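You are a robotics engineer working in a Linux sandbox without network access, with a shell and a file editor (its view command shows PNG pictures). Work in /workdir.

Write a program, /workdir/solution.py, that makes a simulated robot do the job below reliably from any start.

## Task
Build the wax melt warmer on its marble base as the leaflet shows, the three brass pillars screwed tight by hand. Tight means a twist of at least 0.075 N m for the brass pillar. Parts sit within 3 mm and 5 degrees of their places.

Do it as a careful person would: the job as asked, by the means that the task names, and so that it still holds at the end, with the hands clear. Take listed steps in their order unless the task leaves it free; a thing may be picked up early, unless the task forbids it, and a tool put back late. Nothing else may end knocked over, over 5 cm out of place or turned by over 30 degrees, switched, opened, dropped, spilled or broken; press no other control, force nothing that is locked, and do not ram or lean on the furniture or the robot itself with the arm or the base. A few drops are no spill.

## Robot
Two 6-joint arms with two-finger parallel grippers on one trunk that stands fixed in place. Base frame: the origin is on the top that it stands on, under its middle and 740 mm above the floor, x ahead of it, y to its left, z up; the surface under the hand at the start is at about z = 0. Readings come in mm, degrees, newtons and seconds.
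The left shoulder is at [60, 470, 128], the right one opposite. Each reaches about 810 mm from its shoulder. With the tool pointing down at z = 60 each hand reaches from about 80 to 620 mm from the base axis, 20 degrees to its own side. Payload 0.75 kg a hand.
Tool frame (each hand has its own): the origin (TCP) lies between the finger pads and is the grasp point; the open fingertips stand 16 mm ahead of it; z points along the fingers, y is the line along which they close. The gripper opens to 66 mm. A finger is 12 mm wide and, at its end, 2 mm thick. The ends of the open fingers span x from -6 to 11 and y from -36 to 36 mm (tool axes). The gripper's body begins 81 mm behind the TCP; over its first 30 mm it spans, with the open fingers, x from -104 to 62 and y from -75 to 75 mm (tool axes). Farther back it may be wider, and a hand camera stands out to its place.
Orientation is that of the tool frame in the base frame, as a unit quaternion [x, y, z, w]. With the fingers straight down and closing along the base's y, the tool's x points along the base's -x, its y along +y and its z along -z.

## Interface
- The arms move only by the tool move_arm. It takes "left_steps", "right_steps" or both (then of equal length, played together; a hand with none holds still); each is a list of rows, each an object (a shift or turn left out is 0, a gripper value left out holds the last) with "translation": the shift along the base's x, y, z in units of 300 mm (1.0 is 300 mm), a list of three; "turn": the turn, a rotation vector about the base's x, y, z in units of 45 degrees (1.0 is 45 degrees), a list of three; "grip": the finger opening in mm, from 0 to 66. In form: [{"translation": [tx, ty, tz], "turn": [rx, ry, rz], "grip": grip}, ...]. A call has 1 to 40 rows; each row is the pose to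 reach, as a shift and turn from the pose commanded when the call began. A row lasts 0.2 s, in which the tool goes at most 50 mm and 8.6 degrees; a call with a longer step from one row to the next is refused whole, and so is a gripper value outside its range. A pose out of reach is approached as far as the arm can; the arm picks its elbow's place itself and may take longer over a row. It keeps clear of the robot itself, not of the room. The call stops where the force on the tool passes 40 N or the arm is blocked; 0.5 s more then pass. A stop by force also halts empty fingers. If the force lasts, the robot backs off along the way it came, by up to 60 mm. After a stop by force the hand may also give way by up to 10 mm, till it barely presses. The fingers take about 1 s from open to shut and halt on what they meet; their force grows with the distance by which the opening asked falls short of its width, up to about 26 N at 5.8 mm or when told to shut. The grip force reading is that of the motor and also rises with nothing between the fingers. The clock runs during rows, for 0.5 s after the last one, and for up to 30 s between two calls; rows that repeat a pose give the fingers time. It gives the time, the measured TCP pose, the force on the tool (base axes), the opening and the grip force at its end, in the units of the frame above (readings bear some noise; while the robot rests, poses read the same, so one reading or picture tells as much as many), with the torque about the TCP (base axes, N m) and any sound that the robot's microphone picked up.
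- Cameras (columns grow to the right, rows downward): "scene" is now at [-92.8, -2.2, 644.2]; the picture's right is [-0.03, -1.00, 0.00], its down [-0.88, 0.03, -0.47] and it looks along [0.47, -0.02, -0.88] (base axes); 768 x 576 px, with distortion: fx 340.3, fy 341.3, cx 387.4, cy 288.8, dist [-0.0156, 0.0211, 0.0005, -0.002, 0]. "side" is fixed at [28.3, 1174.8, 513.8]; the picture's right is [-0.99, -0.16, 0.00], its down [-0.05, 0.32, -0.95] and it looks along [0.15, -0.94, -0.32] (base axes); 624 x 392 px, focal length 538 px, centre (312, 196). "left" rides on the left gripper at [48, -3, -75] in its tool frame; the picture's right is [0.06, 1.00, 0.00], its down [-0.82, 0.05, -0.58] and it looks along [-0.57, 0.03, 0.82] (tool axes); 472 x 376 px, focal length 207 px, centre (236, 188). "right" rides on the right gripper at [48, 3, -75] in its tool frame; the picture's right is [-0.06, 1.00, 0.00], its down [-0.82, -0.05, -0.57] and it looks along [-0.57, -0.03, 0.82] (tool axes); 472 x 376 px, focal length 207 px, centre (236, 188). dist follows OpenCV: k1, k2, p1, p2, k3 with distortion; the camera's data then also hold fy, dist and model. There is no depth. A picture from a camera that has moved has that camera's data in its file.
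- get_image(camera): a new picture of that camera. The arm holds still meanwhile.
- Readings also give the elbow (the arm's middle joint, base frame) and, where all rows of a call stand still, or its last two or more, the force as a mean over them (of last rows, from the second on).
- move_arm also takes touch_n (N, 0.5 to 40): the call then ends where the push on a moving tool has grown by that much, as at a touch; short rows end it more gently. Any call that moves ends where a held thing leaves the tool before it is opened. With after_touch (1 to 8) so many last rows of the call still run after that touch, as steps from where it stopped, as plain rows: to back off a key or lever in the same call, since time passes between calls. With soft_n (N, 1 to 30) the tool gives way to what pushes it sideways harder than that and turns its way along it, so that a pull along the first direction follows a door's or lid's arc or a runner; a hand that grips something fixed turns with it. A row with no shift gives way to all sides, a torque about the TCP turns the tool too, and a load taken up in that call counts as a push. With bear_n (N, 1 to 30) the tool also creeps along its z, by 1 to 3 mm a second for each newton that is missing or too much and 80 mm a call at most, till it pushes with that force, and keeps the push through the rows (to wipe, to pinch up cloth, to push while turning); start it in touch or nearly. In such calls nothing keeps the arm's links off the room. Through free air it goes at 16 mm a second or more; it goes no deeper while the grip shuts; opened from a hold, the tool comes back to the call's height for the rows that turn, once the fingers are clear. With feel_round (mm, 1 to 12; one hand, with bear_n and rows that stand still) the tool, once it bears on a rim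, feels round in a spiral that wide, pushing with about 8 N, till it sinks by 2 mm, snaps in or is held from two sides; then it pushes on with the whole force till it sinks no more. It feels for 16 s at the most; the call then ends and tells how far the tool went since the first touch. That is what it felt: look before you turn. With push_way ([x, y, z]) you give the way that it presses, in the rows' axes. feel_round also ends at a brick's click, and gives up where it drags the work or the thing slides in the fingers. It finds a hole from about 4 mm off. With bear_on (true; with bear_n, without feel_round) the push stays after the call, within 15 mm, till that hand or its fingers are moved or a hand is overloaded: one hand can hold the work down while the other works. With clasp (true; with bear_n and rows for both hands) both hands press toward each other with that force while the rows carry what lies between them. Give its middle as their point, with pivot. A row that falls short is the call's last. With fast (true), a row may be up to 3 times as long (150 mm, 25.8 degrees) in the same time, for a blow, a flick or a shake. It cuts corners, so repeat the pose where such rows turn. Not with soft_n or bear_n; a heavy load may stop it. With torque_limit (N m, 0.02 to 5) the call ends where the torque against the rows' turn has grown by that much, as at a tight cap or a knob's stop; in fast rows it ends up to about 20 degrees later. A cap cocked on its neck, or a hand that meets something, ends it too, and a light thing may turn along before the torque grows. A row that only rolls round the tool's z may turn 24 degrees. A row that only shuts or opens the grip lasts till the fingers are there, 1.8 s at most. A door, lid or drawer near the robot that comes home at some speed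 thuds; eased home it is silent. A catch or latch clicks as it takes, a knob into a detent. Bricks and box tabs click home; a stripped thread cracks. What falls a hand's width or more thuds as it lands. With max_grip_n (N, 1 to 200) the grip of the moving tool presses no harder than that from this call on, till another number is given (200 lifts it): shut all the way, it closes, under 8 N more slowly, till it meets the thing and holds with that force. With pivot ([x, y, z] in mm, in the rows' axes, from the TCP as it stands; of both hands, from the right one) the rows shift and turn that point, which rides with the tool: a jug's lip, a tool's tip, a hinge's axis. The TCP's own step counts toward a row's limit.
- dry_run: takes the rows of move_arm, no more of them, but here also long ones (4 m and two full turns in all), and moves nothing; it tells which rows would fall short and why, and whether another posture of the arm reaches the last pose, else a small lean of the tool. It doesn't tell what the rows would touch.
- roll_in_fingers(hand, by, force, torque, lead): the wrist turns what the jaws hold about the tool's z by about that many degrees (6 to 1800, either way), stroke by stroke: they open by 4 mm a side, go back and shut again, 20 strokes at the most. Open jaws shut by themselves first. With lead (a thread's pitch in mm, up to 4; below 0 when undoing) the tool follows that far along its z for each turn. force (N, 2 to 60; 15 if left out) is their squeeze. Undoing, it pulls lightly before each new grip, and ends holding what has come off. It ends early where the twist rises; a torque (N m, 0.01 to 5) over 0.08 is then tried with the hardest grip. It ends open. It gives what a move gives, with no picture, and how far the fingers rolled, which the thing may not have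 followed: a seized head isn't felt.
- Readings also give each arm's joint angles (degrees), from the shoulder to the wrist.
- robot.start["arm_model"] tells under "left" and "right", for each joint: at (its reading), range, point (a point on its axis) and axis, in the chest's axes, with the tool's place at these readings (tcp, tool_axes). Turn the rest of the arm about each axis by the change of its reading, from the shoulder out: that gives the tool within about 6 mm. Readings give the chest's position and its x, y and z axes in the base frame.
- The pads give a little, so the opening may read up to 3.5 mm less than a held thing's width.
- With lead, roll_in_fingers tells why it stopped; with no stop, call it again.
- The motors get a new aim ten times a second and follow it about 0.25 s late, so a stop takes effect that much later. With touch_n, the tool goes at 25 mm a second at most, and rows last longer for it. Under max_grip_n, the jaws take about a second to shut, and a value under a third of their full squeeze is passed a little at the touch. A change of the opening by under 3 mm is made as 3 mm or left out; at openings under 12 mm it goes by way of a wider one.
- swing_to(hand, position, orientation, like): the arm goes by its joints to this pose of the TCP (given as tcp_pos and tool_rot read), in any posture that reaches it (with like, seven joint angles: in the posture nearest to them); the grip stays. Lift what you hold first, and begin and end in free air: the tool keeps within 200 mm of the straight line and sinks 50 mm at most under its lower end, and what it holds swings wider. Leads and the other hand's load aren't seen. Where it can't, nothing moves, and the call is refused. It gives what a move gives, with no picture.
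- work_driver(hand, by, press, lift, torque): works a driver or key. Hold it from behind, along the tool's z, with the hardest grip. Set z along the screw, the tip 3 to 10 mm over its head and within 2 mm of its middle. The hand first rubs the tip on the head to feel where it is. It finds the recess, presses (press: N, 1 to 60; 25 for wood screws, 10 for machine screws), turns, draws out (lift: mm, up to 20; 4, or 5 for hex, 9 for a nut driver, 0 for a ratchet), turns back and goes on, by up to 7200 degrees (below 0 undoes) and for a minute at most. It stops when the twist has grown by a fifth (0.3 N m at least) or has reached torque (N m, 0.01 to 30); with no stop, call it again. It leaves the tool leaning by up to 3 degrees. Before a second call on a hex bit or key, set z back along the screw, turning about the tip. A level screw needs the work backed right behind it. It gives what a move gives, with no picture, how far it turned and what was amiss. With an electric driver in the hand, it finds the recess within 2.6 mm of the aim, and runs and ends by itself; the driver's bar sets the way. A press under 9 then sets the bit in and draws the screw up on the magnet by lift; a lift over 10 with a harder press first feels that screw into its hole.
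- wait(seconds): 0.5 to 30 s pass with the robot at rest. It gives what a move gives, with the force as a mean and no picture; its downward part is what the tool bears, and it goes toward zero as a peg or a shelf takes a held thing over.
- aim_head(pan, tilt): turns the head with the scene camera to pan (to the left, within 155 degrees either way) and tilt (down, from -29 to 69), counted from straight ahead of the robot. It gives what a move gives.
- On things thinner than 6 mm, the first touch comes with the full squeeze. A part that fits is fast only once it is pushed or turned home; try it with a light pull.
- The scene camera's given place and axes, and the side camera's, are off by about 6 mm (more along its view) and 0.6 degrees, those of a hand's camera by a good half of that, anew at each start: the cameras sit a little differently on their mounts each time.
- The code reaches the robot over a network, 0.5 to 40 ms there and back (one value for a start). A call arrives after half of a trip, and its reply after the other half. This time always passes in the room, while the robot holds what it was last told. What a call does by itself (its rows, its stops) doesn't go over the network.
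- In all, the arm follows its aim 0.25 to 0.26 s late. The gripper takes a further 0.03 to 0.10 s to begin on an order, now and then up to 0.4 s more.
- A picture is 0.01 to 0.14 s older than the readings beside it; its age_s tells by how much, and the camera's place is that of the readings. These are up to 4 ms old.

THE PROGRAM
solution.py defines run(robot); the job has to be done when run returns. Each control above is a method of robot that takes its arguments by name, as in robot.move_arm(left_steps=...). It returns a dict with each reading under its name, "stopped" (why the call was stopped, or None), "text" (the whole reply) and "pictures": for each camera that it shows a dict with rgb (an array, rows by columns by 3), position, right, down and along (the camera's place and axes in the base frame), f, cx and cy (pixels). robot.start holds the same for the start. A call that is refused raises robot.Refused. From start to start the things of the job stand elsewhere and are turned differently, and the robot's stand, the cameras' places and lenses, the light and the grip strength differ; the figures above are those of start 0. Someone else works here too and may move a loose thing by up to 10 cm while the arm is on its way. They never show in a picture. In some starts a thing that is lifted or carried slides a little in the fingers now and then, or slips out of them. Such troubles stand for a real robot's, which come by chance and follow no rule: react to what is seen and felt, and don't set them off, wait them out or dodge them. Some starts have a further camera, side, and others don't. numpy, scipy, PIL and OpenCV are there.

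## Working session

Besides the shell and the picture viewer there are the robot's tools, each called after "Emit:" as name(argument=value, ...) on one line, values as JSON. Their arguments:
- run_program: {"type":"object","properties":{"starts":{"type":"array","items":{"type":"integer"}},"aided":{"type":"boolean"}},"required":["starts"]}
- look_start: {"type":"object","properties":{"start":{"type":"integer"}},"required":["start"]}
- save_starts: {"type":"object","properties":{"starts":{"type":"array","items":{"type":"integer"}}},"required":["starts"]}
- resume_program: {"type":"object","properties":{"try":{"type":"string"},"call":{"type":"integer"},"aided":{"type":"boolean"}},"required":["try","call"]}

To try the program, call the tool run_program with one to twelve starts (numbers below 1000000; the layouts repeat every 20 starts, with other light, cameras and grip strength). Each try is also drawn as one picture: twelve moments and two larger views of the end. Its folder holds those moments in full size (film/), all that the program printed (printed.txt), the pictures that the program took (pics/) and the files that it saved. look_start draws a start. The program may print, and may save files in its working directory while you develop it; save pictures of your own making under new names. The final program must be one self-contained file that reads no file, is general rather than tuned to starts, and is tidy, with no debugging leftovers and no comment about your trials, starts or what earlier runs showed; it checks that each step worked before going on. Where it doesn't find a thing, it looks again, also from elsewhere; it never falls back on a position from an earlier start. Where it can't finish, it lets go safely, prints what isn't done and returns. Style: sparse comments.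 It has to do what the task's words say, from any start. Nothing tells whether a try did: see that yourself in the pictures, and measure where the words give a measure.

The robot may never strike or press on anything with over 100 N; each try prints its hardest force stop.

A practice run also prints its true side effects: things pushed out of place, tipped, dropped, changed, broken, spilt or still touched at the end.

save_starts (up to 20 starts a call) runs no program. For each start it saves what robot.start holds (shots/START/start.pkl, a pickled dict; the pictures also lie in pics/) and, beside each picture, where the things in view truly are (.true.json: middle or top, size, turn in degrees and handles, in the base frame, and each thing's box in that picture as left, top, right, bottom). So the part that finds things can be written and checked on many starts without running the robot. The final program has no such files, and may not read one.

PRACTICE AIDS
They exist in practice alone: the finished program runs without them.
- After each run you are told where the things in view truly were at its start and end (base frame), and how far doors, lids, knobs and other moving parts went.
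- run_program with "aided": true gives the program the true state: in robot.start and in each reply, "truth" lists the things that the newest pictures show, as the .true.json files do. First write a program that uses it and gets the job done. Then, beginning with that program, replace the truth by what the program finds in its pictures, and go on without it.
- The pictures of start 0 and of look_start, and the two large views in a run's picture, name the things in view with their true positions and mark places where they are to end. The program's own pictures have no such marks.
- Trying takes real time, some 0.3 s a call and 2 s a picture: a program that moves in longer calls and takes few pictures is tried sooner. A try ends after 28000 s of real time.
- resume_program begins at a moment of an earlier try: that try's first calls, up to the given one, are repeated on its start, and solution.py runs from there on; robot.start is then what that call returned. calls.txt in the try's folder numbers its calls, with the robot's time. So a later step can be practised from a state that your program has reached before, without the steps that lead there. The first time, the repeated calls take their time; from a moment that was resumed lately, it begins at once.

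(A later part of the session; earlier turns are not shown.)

```bash
cd /workdir; cat src/c_models.py src/d_arm.py
```

```text
# ---- The things, each with its origin in the middle of its underside ----

DECK, SLOT_R, STUD_R = 18.0, 39.0, 56.0
THIRDS = (0, 120, 240)
HOLES, SLOTS = ([flat(0, y, z) for y in (-50, 0, 50)] for z in (6, 10))
STUDS = [flat(0, 0, 0, a) @ flat(STUD_R, 0, DECK + 3) for a in THIRDS]
CHANNELS = [flat(0, 0, 0, a + 60) @ flat(SLOT_R, 0, DECK, 90) for a in THIRDS]
STUD_DEPTH, CHANNEL_DEPTH, HOLE_DEPTH, SLOT_DEPTH = 7.0, 12.0, 16.0, 14.0
SCREW_GRIP = 59.0


def rim(r, z, tint, sign=1, at=(0, 0), n=48):
    return Piece(lathe((r, z), at=at, n=n), tint, sign, solid=False)


def sector(r0, r1, z0, z1, angle):
    return np.array([rz(angle + a) @ [r, 0, z] for a in (-15, 15) for r in (r0, r1 / np.cos(np.radians(15))) for z in (z0, z1)])


BASE = ([Piece(box((SLOT_R - 4.5, SLOT_R + 4.5), (-37, 37), (DECK, 30)) @ rz(a + 60).T, "brass") for a in THIRDS]
        + [Piece(lathe((26.75, DECK), (26.75, 23.2)), "brass", halo=-1.5),
           Piece(lathe((70, 0), (70, DECK - 1.3), (68.7, DECK)), "marble", halo=-1.5),
           Piece(lathe((24.6, 23.2)), "brass", -1, False, within=lathe((23.6, DECK)))])
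HOLDER = [rim(22.5, 26, "teal"), Piece(lathe((23, 0), (23, 25.5)), halo=0.2)]
LIGHT = [rim(17.9, 16, "red"), Piece(lathe((19, 0), (19, 16)), halo=0.2)]
PILLAR = [Piece(lathe((6.5, 0), (6.5, 95), n=24), "brass", halo=1.0), Piece(lathe((3, 95), (3, 101), (1, 105), n=8))]
CROWN = lathe(*[(r, z) for z in range(86, 105) for r in (1, 2.5, 4, 5.5) if r < 3 or z < 96], n=10)
PANE = [Piece(box((-33.7, 33.7), (-1.5, 1.5), (0, 76)), "amber")]
PANE_CORNERS = np.array([[x + d * step, y, z] for x, z, step in ((-33.7, 76, -1.2), (33.7, 76, 0.6), (33.7, 0, 1.2))
                         for d in (-3, -1.5, -0.6, 0.6, 1.5, 3) for y in (-3.3, -0.5, 0.5, 3.3)])
PANE_FACE = [Piece(PANE[0].P, "amber", heights=(16, 80))]
LEANING_PANE = [Piece(PANE[0].P, halo=2.0)]
PIN_HOLES = [rim(3.9, 5.8, "hole", 1, rz(a)[:2, 0] * STUD_R, 16) for a in THIRDS]
SECTORS = [Piece(sector(25.5, r, 0, z, a), halo=0) for r, z in ((67, 5), (27, 16.5)) for a in range(0, 360, 30)]
PLATE = [Piece(lathe((67.3, 0), (67.3, 5)), "black", solid=False), rim(24.85, 16.5, "white", -1)] + PIN_HOLES + SECTORS
DISH = [rim(30, 22.4, "china"), Piece(lathe((24, 0), (30, 6.5), (30, 22)), halo=-0.5)]
WAX = [Piece(lathe((15.5, 0), (16.6, 17.6), (9, 20)), "purple")]
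BODIES = dict(holder=[Piece(lathe((23, 0), (23, 26)), "teal", halo=1), rim(21, 0, "teal", -1), rim(19, 26, "any")],
              light=[Piece(LIGHT[1].P, "white", halo=0.2), LIGHT[0], rim(19, 0, "any"), rim(19, 16, "any")],
              dish=[Piece(DISH[1].P, "china", halo=-0.5), DISH[0], rim(27, 22.4, "any")],
              plate=PLATE[:2] + SECTORS[:12] + [Piece(lathe((27.75, 5), (27.75, 16.5)), "any", halo=-3, heights=(6, 20))], wax=WAX)
BLOCK = [Piece(box((-20.7, 20.7), (-74.8, 74.8), (0, 22)), "wood", halo=-1)]
STAND = ([Piece(box((-45, 45), (-75, 75), (0, 10)), "wood", halo=-1)]
         + [Piece(box((-40, 40), (-6, 6), (0, SLOT_DEPTH)), halo=0).at(slot) for slot in SLOTS])
LEAFLET = [Piece(np.array([[x, y, z] for y in (-210, 210) for x, z in ((0, 0), (193, 265), (196, 263), (4, 0))]),
                 "white", heights=(-1, 70))]
FINGER = np.array([[17.09, 21.69, -31.04], [7.7, 0.66, 15.85], [-1.62, -0.07, 13.88], [-22.1, 5.66, -42.42],
                   [19, 45, -50], [19, 45, -66], [-30, 8, -66], [-30, 45, -66]])
ROBOT = ([Piece(lathe((105, 0), (105, 20), at=(60, y), n=12)) for y in (-470, 470)]
         + [Piece(lathe((70, 0), (70, 150), at=(60, y), n=12)) for y in (-470, 470)]
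         + [Piece(np.vstack([lathe((50, 0), (50, 80), n=12), lathe((25, 640), at=(-150, 0), n=12)]))])


def fingers(opening):
    return [Piece((FINGER + [0, opening / 2, 0]) * [1, side, 1], halo=1.0) for side in (1, -1)]


def finger_edges(opening):
    return [Piece(piece.P[:4], "black", solid=False, heights=(-25, 20)) for piece in fingers(opening)]


def hand_balls(opening):
    """Balls (x, y, z, radius) that cover the hand, in the tool frame."""
    finger = [(2, 2, 11, 5), (2, 5, 0, 8), (7, 11, -20, 9), (-9, 9, -20, 9), (10, 20, -45, 12), (-14, 18, -45, 12),
              (8, 28, -70, 14), (-14, 28, -70, 14)]
    balls = [(x, side * (y + opening / 2), z, r) for x, y, z, r in finger for side in (1, -1)]
    balls += [(x, y, -98, 18) for x in (-15, 15) for y in (-50, -25, 0, 25, 50)]
    return np.array(balls + [(48, 0, -78, 14), (-88, 10, -110, 19), (-88, -10, -110, 19), (-55, 0, -125, 22),
                             (0, 0, -145, 45), (0, 0, -200, 45)], float)


class Thing:
    """A thing that stands on the table, sits on another thing or is held by an arm."""

    def __init__(self, name, model, colour, size, period=None, width=0.0, grip=0.0, force=200):
        self.name, self.model, self.colour, self.size, self.period = name, model, np.array(colour), size, period
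        self.width, self.grip, self.force = width, grip, force
        self.height = max(piece.P[:, 2].max() for piece in model)
        self.parent, self.local, self.children = None, np.eye(4), []
        self.body, self.lost, self.fell, self.likely, self.not_at = None, False, False, [], []
        self.misses, self.turned, self.crown, self.grasp = 0, 0.0, None, None

    @property
    def T(self):
        return self.parent.T @ self.local if self.parent else self.local

    def upright(self):
        """The pose, stood upright about the point where the thing is gripped."""
        return flat(*(apply(self.T, UP * self.grip) - UP * self.grip), heading(self.T[:, 0]))

    def put(self, T, parent=None):
        if self.parent:
            self.parent.children.remove(self)
        if parent:
            parent.children.append(self)
        self.parent, self.local = parent, inv(parent.T) @ T if parent else T

    def hull(self):
        return np.vstack([piece.P[::1 + len(piece.P) // 24] for piece in self.model] + [np.outer(range(0, int(self.height), 15), UP)])

    def family(self):
        return [self] + [thing for child in self.children for thing in child.family()]

    def assembly(self):
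        return self.model + [piece.at(child.local) for child in self.children
                             for piece in (LEANING_PANE if self.model is BASE and child.model is PANE else child.assembly())]

    def root(self):
        return self.parent.root() if isinstance(self.parent, Thing) else self

    def yaws(self, step):
        return np.arange(0, self.period, step) if self.period else [0]


# ---- Arms ----

MOUNTS = dict(left=pose(rot([-28.08, -26.47, 83.62]), [47.75, -2.9, -75.21]),
              right=pose(rot([-26.84, -28.56, 90.19]), [48.01, 3.11, -75.19]))


class Trouble(Exception):
    """Something went wrong that may be put right."""


class Failure(Exception):
    """The job cannot go on."""


class Arm:
    """An arm whose joint offsets and camera mount are measured, and whose joint friction is fed forward."""

    def __init__(self, robot, side):
        self.robot, self.side = robot, side
        self.sign = 1 if side == "left" else -1
        self.shoulder = np.array([60.0, 470.0 * self.sign, 128.0])
        self.offset, self.mount, self.finger_mount = np.zeros(6), MOUNTS[side], MOUNTS[side]
        self.width = np.array([0.3, 1.1, 0.72, 0.15, 0.24, 0.25])
        self.bias, self.way = np.zeros(6), np.zeros(6)
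        self.children, self.stops = [], []
        self.parked, self.adrift, self.shut = False, True, False
        self.read(robot.start)
        self.command = self.q + self.band(self.q)[0]
        self.find_mount(robot.start["pictures"][side])

    def read(self, reply):
        q = np.array(reply[self.side + "_joint angles"])[[0, 1, 3, 4, 5, 6]]
        q = q * ([-1, 1, 1, -1, 1, -1] if self.side == "left" else 1)
        J = jacobian(self.shoulder, q)[:3]
        miss = reply[self.side + "_tcp_pos"] - fk(self.shoulder, q)[:3, 3]
        self.q = q + J.T @ np.linalg.solve(J @ J.T + np.eye(3), miss)
        self.opening = reply[self.side + "_opening"]
        self.reply = reply

    @property
    def T(self):
        return fk(self.shoulder, self.q + self.offset)

    def azimuth(self, p):
        return heading(p[:2] - self.shoulder[:2])

    def aim(self, p, yaw=0.0, tilt=0.0):
        """The tool at p, turned by yaw from the arm's own direction and tilted to point away from the shoulder."""
        return pose(rz(self.azimuth(p)) @ ry(-tilt) @ rz(yaw) @ DOWN, p)

    def reaches(self, T, margin=0.0):
        q = ik(self.shoulder, T)
        return (stretch(self.shoulder, T) < REACH - margin and self.inward(q) < INWARD and -95 < q[1] < 66
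                and q[2] < 165 and abs(q[3]) < 100 and 10 < q[4] < 121 and abs(q[5]) < 160)

    def inward(self, q):
        return (self.offset[0] - q[0]) * self.sign

    def holds(self, thing):
        return max(0.9, thing.width - 4.5) < self.opening < thing.width + 2.5

    def eased(self, T, pivot=None):
        """T, tilted about a point as far as it takes to reach it."""
        pivot = T[:3, 3] if pivot is None else pivot
        for _ in range(60):
            q = ik(self.shoulder, T)
            far, across = stretch(self.shoulder, T) > REACH or q[4] > 121, self.inward(q) > INWARD
            if not (far or across):
                break
            R = rot(rz(self.azimuth(pivot)) @ [-self.sign * int(across), -int(far), 0])
            T = pose(R, pivot - R @ pivot) @ T
        return T

    def polar(self, T):
        """Radius, azimuth and height of the tool, then its tilt (two numbers) and roll in the arm's plane."""
        p, a = T[:3, 3], self.azimuth(T[:3, 3])
        R = rz(-a) @ T[:3, :3] @ DOWN
        swing = np.cross(UP, R[:, 2])
        swing *= heading([R[2, 2], norm(swing)]) / max(norm(swing), 1e-12)
        return np.r_[norm(p[:2] - self.shoulder[:2]), a, p[2], swing[:2], heading((rot(-swing) @ R)[:, 0])]

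    def between(self, start, goal, shares):
        a, b = self.polar(start), self.polar(goal)
        return [pose(rz(w[1]) @ rot([w[3], w[4], 0]) @ rz(w[5]) @ DOWN, np.r_[self.shoulder[:2], w[2]] + rz(w[1])[:, 0] * w[0])
                for w in a + np.outer(shares, b - a)]

    def path(self, start, goal, speed):
        length = max(norm(goal[:3, 3] - start[:3, 3]), norm((self.polar(goal) - self.polar(start))[3:]) * 3.5)
        n = int(max(2, np.ceil(length / speed * 7.5), min(6, np.sqrt(length) * 1.3)))
        t = np.arange(1, n + 1) / n
        return self.between(start, goal, t * t * (3 - 2 * t))

    def band(self, q):
        """Middle and half width of each joint's dead band between command and rest."""
        load = np.sin(np.radians(q[1] + CRANK)) + 0.55 * np.sin(np.radians(q[1] + q[2]))
        return self.bias + [0, -1.1 * load, 0, 0, 0, 0], self.width * [1, 0.9 + abs(load), 1, 1, 1, 1] / 2

    def anchor(self):
        """Give an absolute pose, so that the commanded one is known exactly from here on."""
        self.bias, self.adrift = np.zeros(6), False
        self.command = self.q + self.band(self.q)[0]
        T = fk(self.shoulder, self.command)
        with suppress(self.robot.Refused):
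            self.read(self.robot.swing_to(hand=self.side, position=list(T[:3, 3]), like=self.reply[self.side + "_joint angles"],
                                          orientation=list(Rotation.from_matrix(T[:3, :3]).as_quat())))

    def send(self, commands, hold=2, grip=None, **options):
        """Play joint commands as rows. False if they end at the torque limit; any other stop is trouble."""
        chain = [self.command]
        for b in commands:
            a = chain[-1]
            step = gap(fk(self.shoulder, a), fk(self.shoulder, b))
            n = int(max(norm(step[:3]) / 45, norm(step[3:]) / 7.5) if (a[:5] != b[:5]).any() else abs(b[5] - a[5]) / 23) + 1
            chain += [a + (b - a) * (i + 1) / n for i in range(n - 1)] + [b]
        chain += chain[-1:] * hold
        while len(chain) > 1:
            steps = [gap(fk(self.shoulder, chain[0]), fk(self.shoulder, q)) for q in chain[1:41]]
            n = next((i for i, d in enumerate(steps) if norm(d[3:]) > 155), len(steps))
            rows = [dict(translation=list(d[:3] / 300), turn=list(d[3:] / 45)) for d in steps[:n]]
            if grip is not None:
                rows[0]["grip"], self.shut = float(grip), grip == 0
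            lead = chain[0] - self.q
            self.read(self.robot.move_arm(**{self.side + "_steps": rows}, **options))
            chain, why = chain[n:], self.reply["stopped"] or "out of reach" * ("out of reach" in self.reply["text"])
            self.command = self.q + lead if why else chain[0]
            self.adrift |= bool(why)
            if why and "torque grew" in why:
                return False
            if why:
                raise Trouble(why)
        return True

    def move(self, *goals, speed=150, **options):
        return self.follow([T for a, b in zip((self.T, *goals), goals) for T in self.path(a, b, speed)], **options)

    def follow(self, poses, free=True, **options):
        """Go through these poses, each joint led by its dead band; in free air, learn where the bands lie."""
        aim, way, self.parked = self.q.copy(), self.way.copy(), False
        middle, half = self.band(aim)
        slack, run, commands = np.clip(self.command - aim - middle, -half, half), np.zeros(6), []
        for T in poses:
            q = ik(self.shoulder, T) - self.offset
            middle, half = self.band(q)
            go, sense = abs(q - aim) > 0.04, np.sign(q - aim)
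            run[go & (sense != way)] = 0
            run[go] += abs(q - aim)[go]
            way[go], aim[go] = sense[go], q[go]
            slack = np.where(go, way * half, slack)
            commands.append(aim + middle + slack)
        self.way = way
        done = self.send(commands, **options)
        if free:
            middle, half = self.band(self.q)
            lead, slid = self.command - middle - self.q, (run > 0) & (run - (aim - self.q) * way > 0.06)
            miss = lead - np.where(slid, way * half, np.clip(lead, -half, half))
            self.bias = self.bias + miss - 0.55 * np.clip(miss, -0.4, 0.4)
        return done

    def roll(self, angle, step=22.0, **options):
        angles = np.linspace(self.command[5], angle, int(abs(angle - self.command[5]) / step) + 2)[1:]
        return self.send([np.r_[self.command[:5], a] for a in angles], hold=0, **options)

    def relax(self, press, **options):
        """Command the middle of the dead bands, so that shaking leaves the arm where it is; press leans it downward."""
        middle, half = self.band(self.q)
        self.send([self.q + middle + half * [0, press, 0, 0, 0, 0]], **options)

    def settle(self, goal, point, tolerance, tries=5):
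        """Correct until a point that rides with the tool is that close, sideways, to where the goal puts it."""
        local = apply(inv(goal), point)
        for attempt in range(tries + 1):
            miss = apply(self.T, local) - point
            if attempt == tries or (norm(miss[:2]) < tolerance and abs(miss[2]) < 2 + tolerance and norm(gap(self.T, goal)[3:]) < 1.5):
                return attempt
            self.move(goal, speed=40)

    def grip(self, opening, force=200):
        for again in range(6):
            before = self.opening
            self.send([self.command], hold=0, grip=opening, max_grip_n=force)
            if abs(self.opening - opening) < 0.8 or (again and abs(self.opening - before) < 0.4):
                break

    def look(self):
        view = View(self.robot.get_image(camera=self.side)["pictures"][self.side], self.T @ self.mount)
        view.solids = solids(fingers(self.opening), self.T)
        return view

    def find_mount(self, picture):
        """The open fingers in the hand's picture tell where its camera sits."""
        view, model = View(picture, self.mount), finger_edges(self.opening)
        _, T = max((search(view, model, flat(0, 0, z), 8, 1, blur=3) for z in range(-8, 9, 2)), key=lambda r: r[0])
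        T, share, _ = fit(view, model, T, [4, 4, 4, 0.4, 0.4, 0.4], (8, 6, 4, 3, 2, 2))
        if share > 0.4:
            self.mount = self.finger_mount = inv(T) @ self.mount


def calibrate(arms, sightings):
    """Fit joint offsets and mounts to (arm, joint angles, base in the camera's frame). Gives the base and the worst miss."""
    doubt = np.tile([1.2, 1.5, 2, 2.5, 2.5, 2.5, 0.5, 0.5, 0.5, 0.25, 0.25, 0.25], len(arms))

    def misses(x):
        base, own = flat(x[-3], x[-2], 0, x[-1]), dict(zip(arms, x[:-3].reshape(-1, 12)))
        return np.concatenate([gap(base, fk(arm.shoulder, q + own[arm][:6]) @ nudge(arm.finger_mount, own[arm][6:]) @ seen)
                               / [0.5, 0.5, 0.8, 0.4, 0.4, 0.25] for arm, q, seen in sightings] + [x[:-3] / doubt])

    arm, q, seen = sightings[0]
    first = fk(arm.shoulder, q) @ arm.mount @ seen
    x = least_squares(misses, np.r_[0 * doubt, first[:2, 3], heading(first[:, 0])], loss="soft_l1", f_scale=2).x
    for arm, own in zip(arms, x[:-3].reshape(-1, 12)):
        arm.offset, arm.mount = own[:6], nudge(arm.finger_mount, own[6:])
    return flat(x[-3], x[-2], 0, x[-1]), abs(misses(x)).max()
```

```bash
cd /workdir; cat src/e_scene.py
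```

```text
# ---- The table as the head camera sees it ----

CELL = 3.0
TABLE = np.stack(np.meshgrid(np.arange(60, 690, CELL), np.arange(-560, 560, CELL), [0.0], indexing="ij"), -1)[:, :, 0]


def find_leaflet(view):
    _, T = max((search(view, LEAFLET, flat(520, y), 150, 5, range(-16, 17, 4), blur=2.5) for y in (-100, 50, 200)),
               key=lambda found: found[0])
    return fit(view, LEAFLET, T, [10, 10, 0.1, 0.01, 0.01, 4])[0]


def open_table(view):
    """The cells of the table that no known thing covers in this picture."""
    covered = np.zeros(view.rgb.shape[:2], np.uint8)
    for piece, T in view.solids:
        cv2.fillConvexPoly(covered, silhouette(view, apply(T, piece.P))[1].round().astype(np.int32), 1)
    uv = view.pixels(TABLE)
    return view.framed(uv) & (sample(cv2.dilate(covered, np.ones((5, 5))).astype(np.float32), uv) == 0)


def table_colours(view, free):
    """Log brightness, red over green and green over blue of each cell, against the bare table's."""
    logs = np.log(cv2.GaussianBlur(view.rgb.astype(np.float32), (0, 0), 0.7) + 12)
    r, g, b = (sample(logs[..., c], view.pixels(TABLE)) for c in range(3))
    colours = np.stack([(r + g + b) / 3, r - g, g - b], -1)
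    return colours - np.median(colours[free], 0)


def blobs(marks, size):
    """The strongest patches of about this radius among the table's cells, as (strength, point)."""
    marks, width = marks.astype(np.float32), size / CELL
    spots = cv2.GaussianBlur(marks, (0, 0), 0.6 * width) - cv2.GaussianBlur(marks, (0, 0), 1.5 * width)
    peaks = (spots == cv2.dilate(spots, np.ones((13, 13)))) & (spots > max(0.03, 0.25 * spots.max()))
    return sorted(zip(spots[peaks], TABLE[peaks]), key=lambda blob: -blob[0])[:4]


def arrivals(view, before, size):
    """Patches where something that is not the bare table has come since the picture before."""
    free = open_table(view)
    now, then = (table_colours(v, free) * [1, 2, 2] for v in (view, before))
    return blobs(np.clip(np.minimum(norm(now - then, axis=-1), norm(now, axis=-1)) / 0.2 - 0.3, 0, 1), size)


def find_on_table(view, thing):
    """The best match for a thing among the spots that have its colour and size, with its score."""
    free = open_table(view)
    off = (table_colours(view, free) - thing.colour) / ([0.25, 0.05, 0.05] + abs(thing.colour) * [0, 0.25, 0.15])
    model, best = thing.assembly(), (0.0, None)
    for strength, spot in blobs(np.exp(-(off ** 2).sum(-1) / 2) * free, thing.size):
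        spot = spot + (view.T[:3, 3] - spot) * min(thing.height, 18) / view.T[2, 3]
        _, T = search(view, model, flat(*spot[:2]), 57 if thing.period else 18, 3, thing.yaws(6))
        T = fit(view, model, T, [4, 4, 0.1, 0.01, 0.01, 4 if thing.period else 0.01], (3, 2, 2))[0]
        score = search(view, model, T, 0, 1, blur=1.0)[0] * min(1.0, strength / 0.25) ** 0.5
        score *= 0.5 ** sum(norm(T[:2, 3] - p) < 30 for p in thing.not_at)
        best = max(best, (score, T), key=lambda found: found[0])
    return best


def locate(views, thing, points, room):
    """The best (score, pose) for a round thing that rests, in any attitude, near one of these points."""
    middle, hull = flat(0, 0, thing.height / 2), np.c_[thing.hull(), np.zeros(len(thing.hull()))]

    def rated(poses, shifts, blur):
        score, T = best_match(views, thing.body, poses, shifts, blur, 30)
        support = min(room.gaps(T, hull).min(), apply(T, hull[:, :3])[:, 2].min())
        return score - 0.008 * max(0, abs(support) - 2 * blur), T

    def attitudes(point, tilts, count):
        return [pose(rz(a) @ ry(tilt), point) @ inv(middle) for tilt in tilts
                for a in np.linspace(0, 360, max(1, round(count * np.sin(np.radians(tilt)))), endpoint=False)]

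    def refined(found, stages, free):
        for keep, turn, step, blur in stages:
            spins = [pose(rot(r), [0, 0, 0]) for r in (box(*[(-turn, 0, turn)] * 2, [0]) if free else box((-turn, 0, turn), [0], [0]))]
            found = [rated([T @ middle @ spin @ inv(middle) for spin in spins if free or not spin[1, 2] or abs(T[2, 2]) < 0.5],
                           grid(2 * step, step, np.arange(-2, 3) * step), blur)
                     for _, T in sorted(found, key=lambda f: -f[0])[:keep]]
        return max(found, key=lambda f: f[0])

    lying = [raised(T, -apply(T, hull[:, :3])[:, 2].min()) for T in attitudes(points[0], (0, 90, 180), 24)]
    best = refined([rated([T], grid(27, 3), 2) for T in lying], [(4, 6, 1, 1.2)], False)
    if min(room.gaps(flat(*p), np.zeros((1, 4))).min() for p in points) < thing.size + 10:
        centre = points.mean(0)
        shifts = np.unique(np.round(((points - centre)[:, None] + grid(16, 4, (-4, 0, 4))).reshape(-1, 3) / 4), axis=0) * 4
        score, T = refined([rated([T], shifts, 2.5) for T in attitudes(centre, range(0, 181, 30), 12)],
                           [(12, 10, 2, 2), (5, 6, 1.5, 1.5), (2, 3, 1, 1.2)], True)
        best = max(best, (score - 0.02, T), key=lambda f: f[0])
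    return best


def make_things():
    wood, white = (-0.75, 0.19, 0.14), (0.08, -0.08, -0.18)
    things = dict(base=Thing("marble base", BASE, white, 70, 120),
                  stand=Thing("pane stand", STAND, wood, 50, 180),
                  block=Thing("pillar block", BLOCK, wood, 25, 180),
                  plate=Thing("top plate", PLATE, (-0.96, -0.1, -0.24), 68, 120, width=55.5, grip=23),
                  holder=Thing("teal holder", HOLDER, (-0.45, -0.62, -0.23), 23, width=46, grip=26),
                  light=Thing("night light", LIGHT, (-0.45, 0.75, -0.11), 18, width=38, grip=24.5, force=10),
                  dish=Thing("melt dish", DISH, white, 30, width=60, grip=25),
                  wax=Thing("wax melt", WAX, (-0.2, 0.21, -0.73), 17, width=33, grip=26.5, force=10))
    for name, body in BODIES.items():
        things[name].body = body
    for hole, slot in zip(HOLES, SLOTS):
        Thing("brass pillar", PILLAR, (-0.4, 0.2, 0.6), 8, width=14, grip=75).put(hole, things["block"])
        Thing("amber pane", PANE, (-0.6, 0.47, 0.45), 30, 180, width=3, grip=62).put(slot, things["stand"])
    return things
```

```bash
cd /workdir; sed -n 1,400p src/f_job.py
```

```text
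# ---- The job ----

TRACKING = (3, 3, 3, 0.6, 0.6, 2)
PADS = (2.4, 0, 10)


class Room:
    """Distances from balls to groups of convex pieces. The first group is the robot, which keeps a margin of its own."""

    def __init__(self, groups):
        planes = [piece.planes @ inv(T) for group in groups for piece, T in group]
        self.planes, self.margins = np.vstack(planes), np.eye(len(groups))[0] * 15
        self.pieces, self.groups = (np.cumsum([0] + [len(p) for p in parts[:-1]]) for parts in (planes, groups))

    def gaps(self, T, balls):
        d = apply(T, balls[:, :3]) @ self.planes[:, :3].T + self.planes[:, 3]
        return np.minimum.reduceat((np.maximum.reduceat(d, self.pieces, axis=1) - balls[:, 3:]).min(0), self.groups) - self.margins


def level(T):
    return flat(T[0, 3], T[1, 3], 0, heading(T[:, 0]))


def grasp_of(height, direction, tilt, pads=PADS):
    """The tool in a thing's frame."""
    R = rz(direction) @ ry(-tilt) @ DOWN
    return pose(R, UP * (height - 10 + 0.08 * abs(tilt)) - R @ pads)


def turns(seat, step):
    return [seat @ flat(0, 0, 0, a) for a in range(0, 360, step)]


def vacant(parent, seats):
    return [seat for seat in seats if all(norm(gap(seat, thing.local)[:2]) > 10 for thing in parent.children)]


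def crown_shift(view, pillar, across):
    """How far along its axis a pillar's top must be moved to look as it did when it was gripped."""
    shifts = np.array([[z, y] for z in np.arange(-17, 4, 0.25) for y in np.arange(-1.5, 1.6, 0.5)])
    reliefs = view.relief(apply(pillar.T, CROWN) + (shifts @ [pillar.T[:3, 2], across])[:, None])
    likeness = np.corrcoef(pillar.crown, reliefs)[0, 1:]
    return shifts[likeness.argmax(), 0] if likeness.max() > 0.5 else 0.0


def pane_slip(view, pane, pressed, others):
    """The pose, among those slid and turned between the pads, at which a held pane's visible corners show best."""
    corners, pad = PANE_CORNERS * np.sign([pane.local[0, 0], 1, 1]), apply(inv(pane.local), PADS)
    shifts = np.array([[x, 0, z] for x in np.arange(-3, 3.1, 0.5) for z in np.arange(-17, 6, 0.5)])
    across = [[-0.45, 0.5, 0.5, -0.45], [0, 0.7, 0.7, 0], [-0.45, 0.5, 0.5, -0.45]]
    found, open_sight = [], view.hidden(apply(pane.T, corners[-24:]), others).mean() < 0.7
    for pitch in np.arange(-15, 15.1, 0.5):
        T = pane.T @ pose(ry(pitch), pad) @ flat(0, -pad[1], -pad[2])
        uv = view.pixels(apply(T, corners + shifts[:, None])).reshape(-1, 3, 2, 3, 4, 2)
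        amber = sample(view.tint("amber"), uv).mean(3)
        fall = ((amber[:, :, 0] - amber[:, :, 1]) * across).sum(2)
        fall[:, 2] *= open_sight & (uv[:, 1, 1, 2, 0, 1] > uv[:, 2, 0, 0, 0, 1])  # the top corner may hide the bottom one
        score = (fall / (abs(fall) + 0.15)).sum(1) - 0.02 * shifts[:, 0] ** 2 - 0.008 * abs(shifts[:, 2])
        found.append((score.max() - (0.005 if pressed else 0.07) * abs(pitch), T @ flat(*shifts[score.argmax()])))
    return max(found, key=lambda f: f[0])[1]


def pitched(pitch, shift):
    """A pane in its slot, turned about one bottom corner, which is shifted inward."""
    side = np.sign(pitch)
    return pose(ry(pitch), [side * (33.7 - shift), 0, 0]) @ flat(-side * 33.7, 0)


def presses(thing, depth):
    """Heights to aim at in turn, each with the height under which the thing then counts as down."""
    if depth <= 2:
        return [(0, 2), (-2, 2.8), (-5, 3.5)]
    gentle = [(depth - 5, -9)] if thing.model is PILLAR else []
    return gentle + [(-3, 0.3 * depth), (-7, depth - 2.5 if thing.height < 30 else depth / 2)]


def open_width(thing):
    return min(66.0, thing.width + (10 if thing.model is WAX and thing.parent else 18))


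class Job:
    def __init__(self, robot):
        self.robot = robot
        self.arms = [Arm(robot, "left"), Arm(robot, "right")]
        self.things = make_things()
        self.base = self.things["base"]
        self.all = [thing for root in self.things.values() for thing in root.family()]
        self.fixed, self.head_shift = solids(ROBOT, np.eye(4)), np.zeros(3)
        self.leaflet, self.before = None, None

    # -- Looking --

    def groups(self, skip=()):
        known = [thing for thing in self.all if thing not in skip and not thing.root().lost and not thing.lost]
        return [self.fixed, solids(LEAFLET, self.leaflet)] + [solids(thing.model, thing.T) for thing in known]

    def nearest(self, point):
        return min(self.arms, key=lambda arm: norm(arm.shoulder - point))

    def head_view(self):
        for arm in self.arms:
            self.park(arm)
        view = View(self.robot.get_image(camera="scene")["pictures"]["scene"])
        view.T[:3, 3] += self.head_shift
        return view

    def survey(self):
        """Find all things on the table with the head camera."""
        view = self.head_view()
        self.leaflet = find_leaflet(view)
        for thing in self.things.values():
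            thing.lost = True
        for thing in self.things.values():
            view.solids = sum(self.groups(), [])
            score, T = find_on_table(view, thing)
            if score > 0.2:
                thing.lost = False
                thing.put(level(T))

    def overviews(self, near):
        yield self.head_view()
        for spot in [np.clip(near, [160, -400, 0], [500, 400, 0])] + [np.array([x, y, 0]) for y in (0, 280, -280) for x in (220, 420)]:
            arm = self.nearest(spot)
            self.travel(arm, self.viewpoint(arm, spot, distance=200))
            yield arm.look()

    def find(self, thing):
        """Look for a lost thing in the seats near where it was, then on the table from several places."""
        last = thing.T
        if thing.body and self.before and (thing.fell or len(thing.not_at) > 2):
            return self.rescue(thing)
        for parent, seat in thing.likely:
            if parent and norm(gap(last, parent.T @ seat)[:2]) < 50:
                thing.put(parent.T @ seat, parent)
                self.seated(None, thing)
                if not thing.lost:
                    return
        thing.likely, best = [], (0.0, None)
        thing.put(level(last))
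        for view in self.overviews(last[:3, 3]):
            view.solids = view.solids + sum(self.groups(), [])
            best = max(best, find_on_table(view, thing), key=lambda found: found[0])
            if best[0] > 0.45:
                break
        if best[0] < 0.15:
            raise Failure("the %s is not to be found" % thing.name)
        thing.lost = False
        thing.put(level(best[1]))

    def sight(self, view, thing, radius, sigma=(5, 5, 1, 0.4, 0.4, 3)):
        """Look for a standing thing, with what is on it, near where it was; if it is there, note its pose."""
        own, model = view.solids, thing.assembly()
        view.solids = own + sum(self.groups(thing.family())[2:], [])
        last = thing.T if thing.parent else level(thing.T)
        sigma = np.multiply(sigma, [1, 1, 1, 1, 1, 1 if thing.period else 0.01])
        best = (0.55, None)
        for reach in sorted({min(radius, r) for r in (12, 25, 60)}):
            T = last
            if reach:
                _, T = search(view, model, T, reach, 2 + reach / 40, range(-8, 9, 4) if thing.period else [0], blur=2)
            T, share, count = fit(view, model, T, sigma, (10, 7, 5, 3, 2, 2))
            if reach and thing.model is PLATE:
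                _, T = search(view, PIN_HOLES + SECTORS, T, 1, 1, range(-60, 60, 2))
                T, share, count = fit(view, model, T, sigma, (4, 3, 2, 2))
            if share > best[0] and count >= 20:
                best = (share + 0.02, T)
        view.solids = own
        if best[1] is not None:
            thing.put(best[1], thing.parent)
        return best[1] is not None

    def track(self, view, root, radius, sigma=TRACKING):
        """Sight a thing that stands on the table; if it is gone, it is lost."""
        if not (self.sight(view, root, radius, sigma) or (radius < 45 and self.sight(view, root, 45))):
            root.lost = True
            root.not_at.append(root.T[:2, 3])
            raise Trouble("the %s is not where it was" % root.name)

    def in_hand(self, view, arm, pressed):
        """Measure how the held thing lies in the fingers, where it may have slid, or turned if it was pressed on."""
        thing, frame = arm.children[0], arm.T @ flat(0, 0, 8)
        if not arm.holds(thing):
            raise Trouble("the %s has left the fingers" % thing.name)

        def refit(sigma, drops=(0,)):
            best = (15, thing.T)
            for drop in drops:
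                T, share, count = fit(view, thing.model, raised(thing.T, -drop), sigma, (12, 8, 5, 3, 2, 2), frame)
                if share > 0.35 and count > 1.05 * best[0]:
                    best = (count, T)
            thing.put(best[1], arm)

        swing = 0.3 if thing.model in (HOLDER, LIGHT, DISH) else 3 if pressed else 1.2
        if thing.model is PANE:
            thing.put(pane_slip(view, thing, pressed, sum(self.groups([thing]), [])), arm)
            refit([0.1, 0.5, 0.1, 0.4, 0.1, 0.4])
        elif thing.model is PILLAR:
            for _ in range(2):
                refit([0.15, 0.5, 0.1, 0.4, swing, 0.4])
                thing.local = thing.local @ flat(0, 0, crown_shift(view, thing, frame[:3, 1]))
        else:
            refit([1, 0.5, 2.5, 0.4, swing, 0.4], (0, 4, 9))
        if thing.model is PLATE:
            score, T = search(view, PIN_HOLES + SECTORS, thing.T, 0, 1, np.arange(-6, 6.1, 0.5))
            thing.put(T if score > 0.1 else thing.T, arm)

    def seated(self, arm, thing):
        """Look whether a thing sits where it was put, first from where this arm is. If not, note where it is or that it is lost."""
        seat, parent, middle = thing.local, thing.parent, flat(0, 0, thing.height / 2)
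        for yaw in [None] * bool(arm) + [0, 70, -70]:
            if yaw is not None:
                arm = self.nearest(thing.T[:3, 3])
                self.travel(arm, self.viewpoint(arm, (thing.T @ middle)[:3, 3], yaw, distance=75))
            view, thing.lost, local = arm.look(), False, thing.local
            if parent:
                thing.put(thing.T)
                self.sight(view, parent.root(), 0 if yaw is None else 12, TRACKING)
                thing.put(parent.T @ local, parent)
            if self.sight(view, thing, 0, (2, 2, 2, 2, 2, 2)) or self.sight(view, thing, 20, (4, 4, 5, 5, 5, 4)):
                off = gap(seat @ middle, thing.local @ middle)
                if thing.model is PANE and parent is self.base and abs(off[:3] @ seat[:3, 1]) < 4:
                    thing.local = seat
                    return self.plumb(arm, thing)
                good = norm(off[:2]) < (2.3 if thing.model is WAX else 4) and abs(off[2]) < 3.5 and norm(off[3:5]) < 4
                if not parent or (yaw is not None and not good):
                    return not parent
                if good:
                    thing.local = seat
                    return True
        thing.lost = True
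        return False

    def plumb(self, arm, pane):
        """Look at a pane's face from over the base. If a corner rides on the end of its channel, note its pose."""
        point, seat = apply(pane.T, UP * 38), pane.local
        yaws = {a: wrap(heading(point - self.base.T[:3, 3]) - a.azimuth(point)) for a in self.arms}
        arm = arm if abs(yaws[arm]) < 135 else min(self.arms, key=lambda a: abs(yaws[a]))
        self.travel(arm, self.viewpoint(arm, point, np.clip(yaws[arm], -135, 135), 50, 75), grip=66)
        view = arm.look()
        self.sight(view, self.base, 12, TRACKING)
        shifts = box(np.arange(-4, 4.1), np.arange(-2, 2.1), [0]) @ pane.T[:3, :3].T
        straight = best_match([view], PANE_FACE, [pane.T @ pitched(a, 0) for a in range(-2, 3)], shifts, 1.0)
        riding = best_match([view], PANE_FACE, [pane.T @ pitched(a, 8) for a in np.r_[-16:-7, 8:17]], shifts, 1.0)
        if riding[0] > straight[0] + 0.07:
            pane.put(riding[1], self.base)
        return pane.local is seat

    def viewpoint(self, arm, point, yaw=0.0, back=10.0, distance=120.0):
        """A free pose from which the hand's camera sees this point."""
        room, balls = Room(self.groups(arm.children)), self.balls(arm)
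        for distance in np.arange(distance, distance + 130, 15):
            T = arm.aim(point, yaw)
            T = arm.eased(T @ pose(np.eye(3), [back, 0, -distance]), point)
            if room.gaps(T, balls).min() > 20:
                break
        return T

    def calibrate(self):
        sightings, miss = [], np.inf
        for arm in self.arms:
            arm.offset, arm.mount = np.zeros(6), arm.finger_mount
        for arm in self.arms:
            count = 0
            for yaw, back, distance in ((0, 10, 170), (-80, 10, 130), (80, 10, 130), (0, 110, 130), (0, 0, 110)):
                self.travel(arm, self.viewpoint(arm, apply(self.base.T, UP * DECK), yaw, back, distance))
                view, known = arm.look(), self.base.T
                if self.sight(view, self.base, 25 if count else 60, (20, 20, 20, 5, 5, 5)):
                    sightings.append((arm, arm.q, inv(view.T) @ self.base.T))
                    (known, miss), count = calibrate(self.arms, sightings), count + 1
                self.base.put(known)
            if count < 3 or miss > 6:
                raise Trouble("the hands' cameras could not be tuned on the base")

    # -- Moving about --

    def balls(self, arm, opening=None):
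        balls = hand_balls(arm.opening if opening is None else opening)
        for thing in arm.children:
            P = apply(thing.local, thing.hull())
            balls = np.vstack([balls, np.c_[P, np.ones(len(P))]])
        return balls

    def lifted(self, arm, T, dz):
        """T raised; where that is out of reach, tilted about the lowest point of the hand or of what it holds."""
        T = raised(T, dz)
        return arm.eased(T, apply(T, arm.children[0].local[:3, 3] if arm.children else [0, 0, 16]))

    def travel(self, arm, goal, **options):
        for other in self.arms:
            if other is not arm:
                self.park(other)
        self.cross(arm, goal, **options)

    def cross(self, arm, goal, **options):
        """Up, across at the least height that clears everything, and down."""
        if arm.adrift:
            arm.anchor()
        start, room, balls = arm.T, Room(self.groups(arm.children)), self.balls(arm, max(arm.opening, options.get("grip", 0)))
        low = norm(gap(start, goal)[:2]) < 60 or (arm.children and not any(thing.lost for thing in self.all))
        routes = []
        for z in range(40 if low else 140, 340, 20):
            a, b = (self.lifted(arm, T, z - T[2, 3]) if z > T[2, 3] + 4 else T for T in (start, goal))
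            legs = [(start, a), (b, goal)]
            worst = min(room.gaps(T, balls).min() for T in arm.between(a, b, np.linspace(0, 1, 25)))
            ends = min(room.gaps(T, balls).min() for leg in legs for T in arm.between(*leg, [0.25, 0.5, 0.75]))
            routes.append((min(worst, ends + 15), [T for T in (a, b) if T is not start and T is not goal]))
            if worst > 20:
                break
        arm.move(*max(routes, key=lambda route: route[0])[1], goal, speed=130 if arm.children else 200, **options)

    def park(self, arm):
        goal = arm.aim(arm.shoulder + [230, arm.sign * 20, 130])
        if arm.parked:
            return
        if self.leaflet is None:
            arm.anchor()
            arm.move(goal, speed=200)
        else:
            self.cross(arm, goal)
        arm.parked = True

    def recover(self):
        """Note what has left the fingers, and get clear after a stop."""
        for arm in self.arms:
            for thing in arm.children:
                if not arm.holds(thing):
                    thing.put(level(thing.T))
                    thing.lost = thing.fell = True
            with suppress(Trouble):
                if arm.shut and not arm.children:
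                    arm.grip(min(66, arm.opening + 10))
                if arm.adrift:
                    arm.stops.append(arm.T)
                    arm.move(self.lifted(arm, arm.T, 40), speed=60, free=False)

    def persist(self, action, tries):
        for _ in range(tries):
            try:
                for thing in self.all:
                    if thing.lost:
                        self.find(thing)
                return action()
            except (Trouble, self.robot.Refused) as trouble:
                why = str(trouble)
                self.recover()
        raise Failure(why)

    # -- Choosing an arm and a grasp --

    def effort(self, arm, thing, T, lift, room, balls):
        """What speaks against this tool pose with a straight lift from it; infinite if it cannot be."""
        if not (arm.reaches(T) and arm.reaches(raised(T, lift))):
            return np.inf
        gaps = np.min([room.gaps(raised(T, dz), balls) for dz in (0, 20, 40)], 0)
        if gaps.min() < (6 if thing.model is PANE else 1):
            return np.inf
        roll, far = abs(ik(arm.shoulder, T)[5]), max(0, stretch(arm.shoulder, raised(T, lift)) - 540)
        stops = sum(norm(gap(S, T)[:2]) < 30 and norm(gap(S, T)[3:]) < 20 for S in arm.stops)
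        return 0.2 * (np.maximum(0, 16 - gaps) ** 2).sum() + 0.05 * roll + 0.15 * far + 0.01 * max(0, far - 20) ** 2 + 25 * stops

    def grasps(self, thing):
        """Each way (effort, arm, grasp) to take a thing."""
        if thing.parent in self.arms:
            yield 0, thing.parent, inv(thing.local)
            return
        room, balls = Room(self.groups([thing, thing.parent])), hand_balls(open_width(thing))
        for tilt in (8, 14, 20) if thing.model is PANE else (0, 8, -8, 15, -15, 22, 30, 38):
            for arm in self.arms:
                for direction in (0, 180) if thing.period == 180 else np.arange(0, 360, 15) - heading(thing.T[:, 0]):
                    grasp = grasp_of(thing.grip, direction, tilt)
                    T = thing.upright() @ grasp
                    awkward = max(tilt, -2 * tilt)
                    if thing.model is PLATE:
                        awkward += max(0, 20 - abs(wrap(direction - 60, 120)))  # its holes would be out of the camera's sight
                    yield awkward + self.effort(arm, thing, T, 22 if thing.parent else 10, room, balls), arm, grasp

    def plan(self, thing, parent, seats):
        """The best (effort, arm, grasp, seat) to take a thing to one of these seats on its parent, or on the table."""
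        room, balls = Room(self.groups([thing, parent])), hand_balls(min(66, thing.width + 6))
        best, known = (np.inf, None, None, None), {}
        for taking, arm, grasp in self.grasps(thing):
            for seat in seats if taking < best[0] else ():
                T = (parent.T @ seat if parent else seat) @ grasp
                key = (arm, *T.round(1).flat)
                if key not in known:
                    known[key] = self.effort(arm, thing, T, 16, room, balls)
                if taking + known[key] < best[0]:
                    best = (taking + known[key], arm, grasp, seat)
        return best

    # -- Taking and setting down --

    def approach(self, arm, thing, grasp, opening):
        """Bring the open fingers round a thing."""
        planned, clear = thing.T, thing.height - apply(grasp, UP * 16)[2] + 8

        def goal(dz):
            return self.lifted(arm, thing.upright() @ grasp, dz)
```

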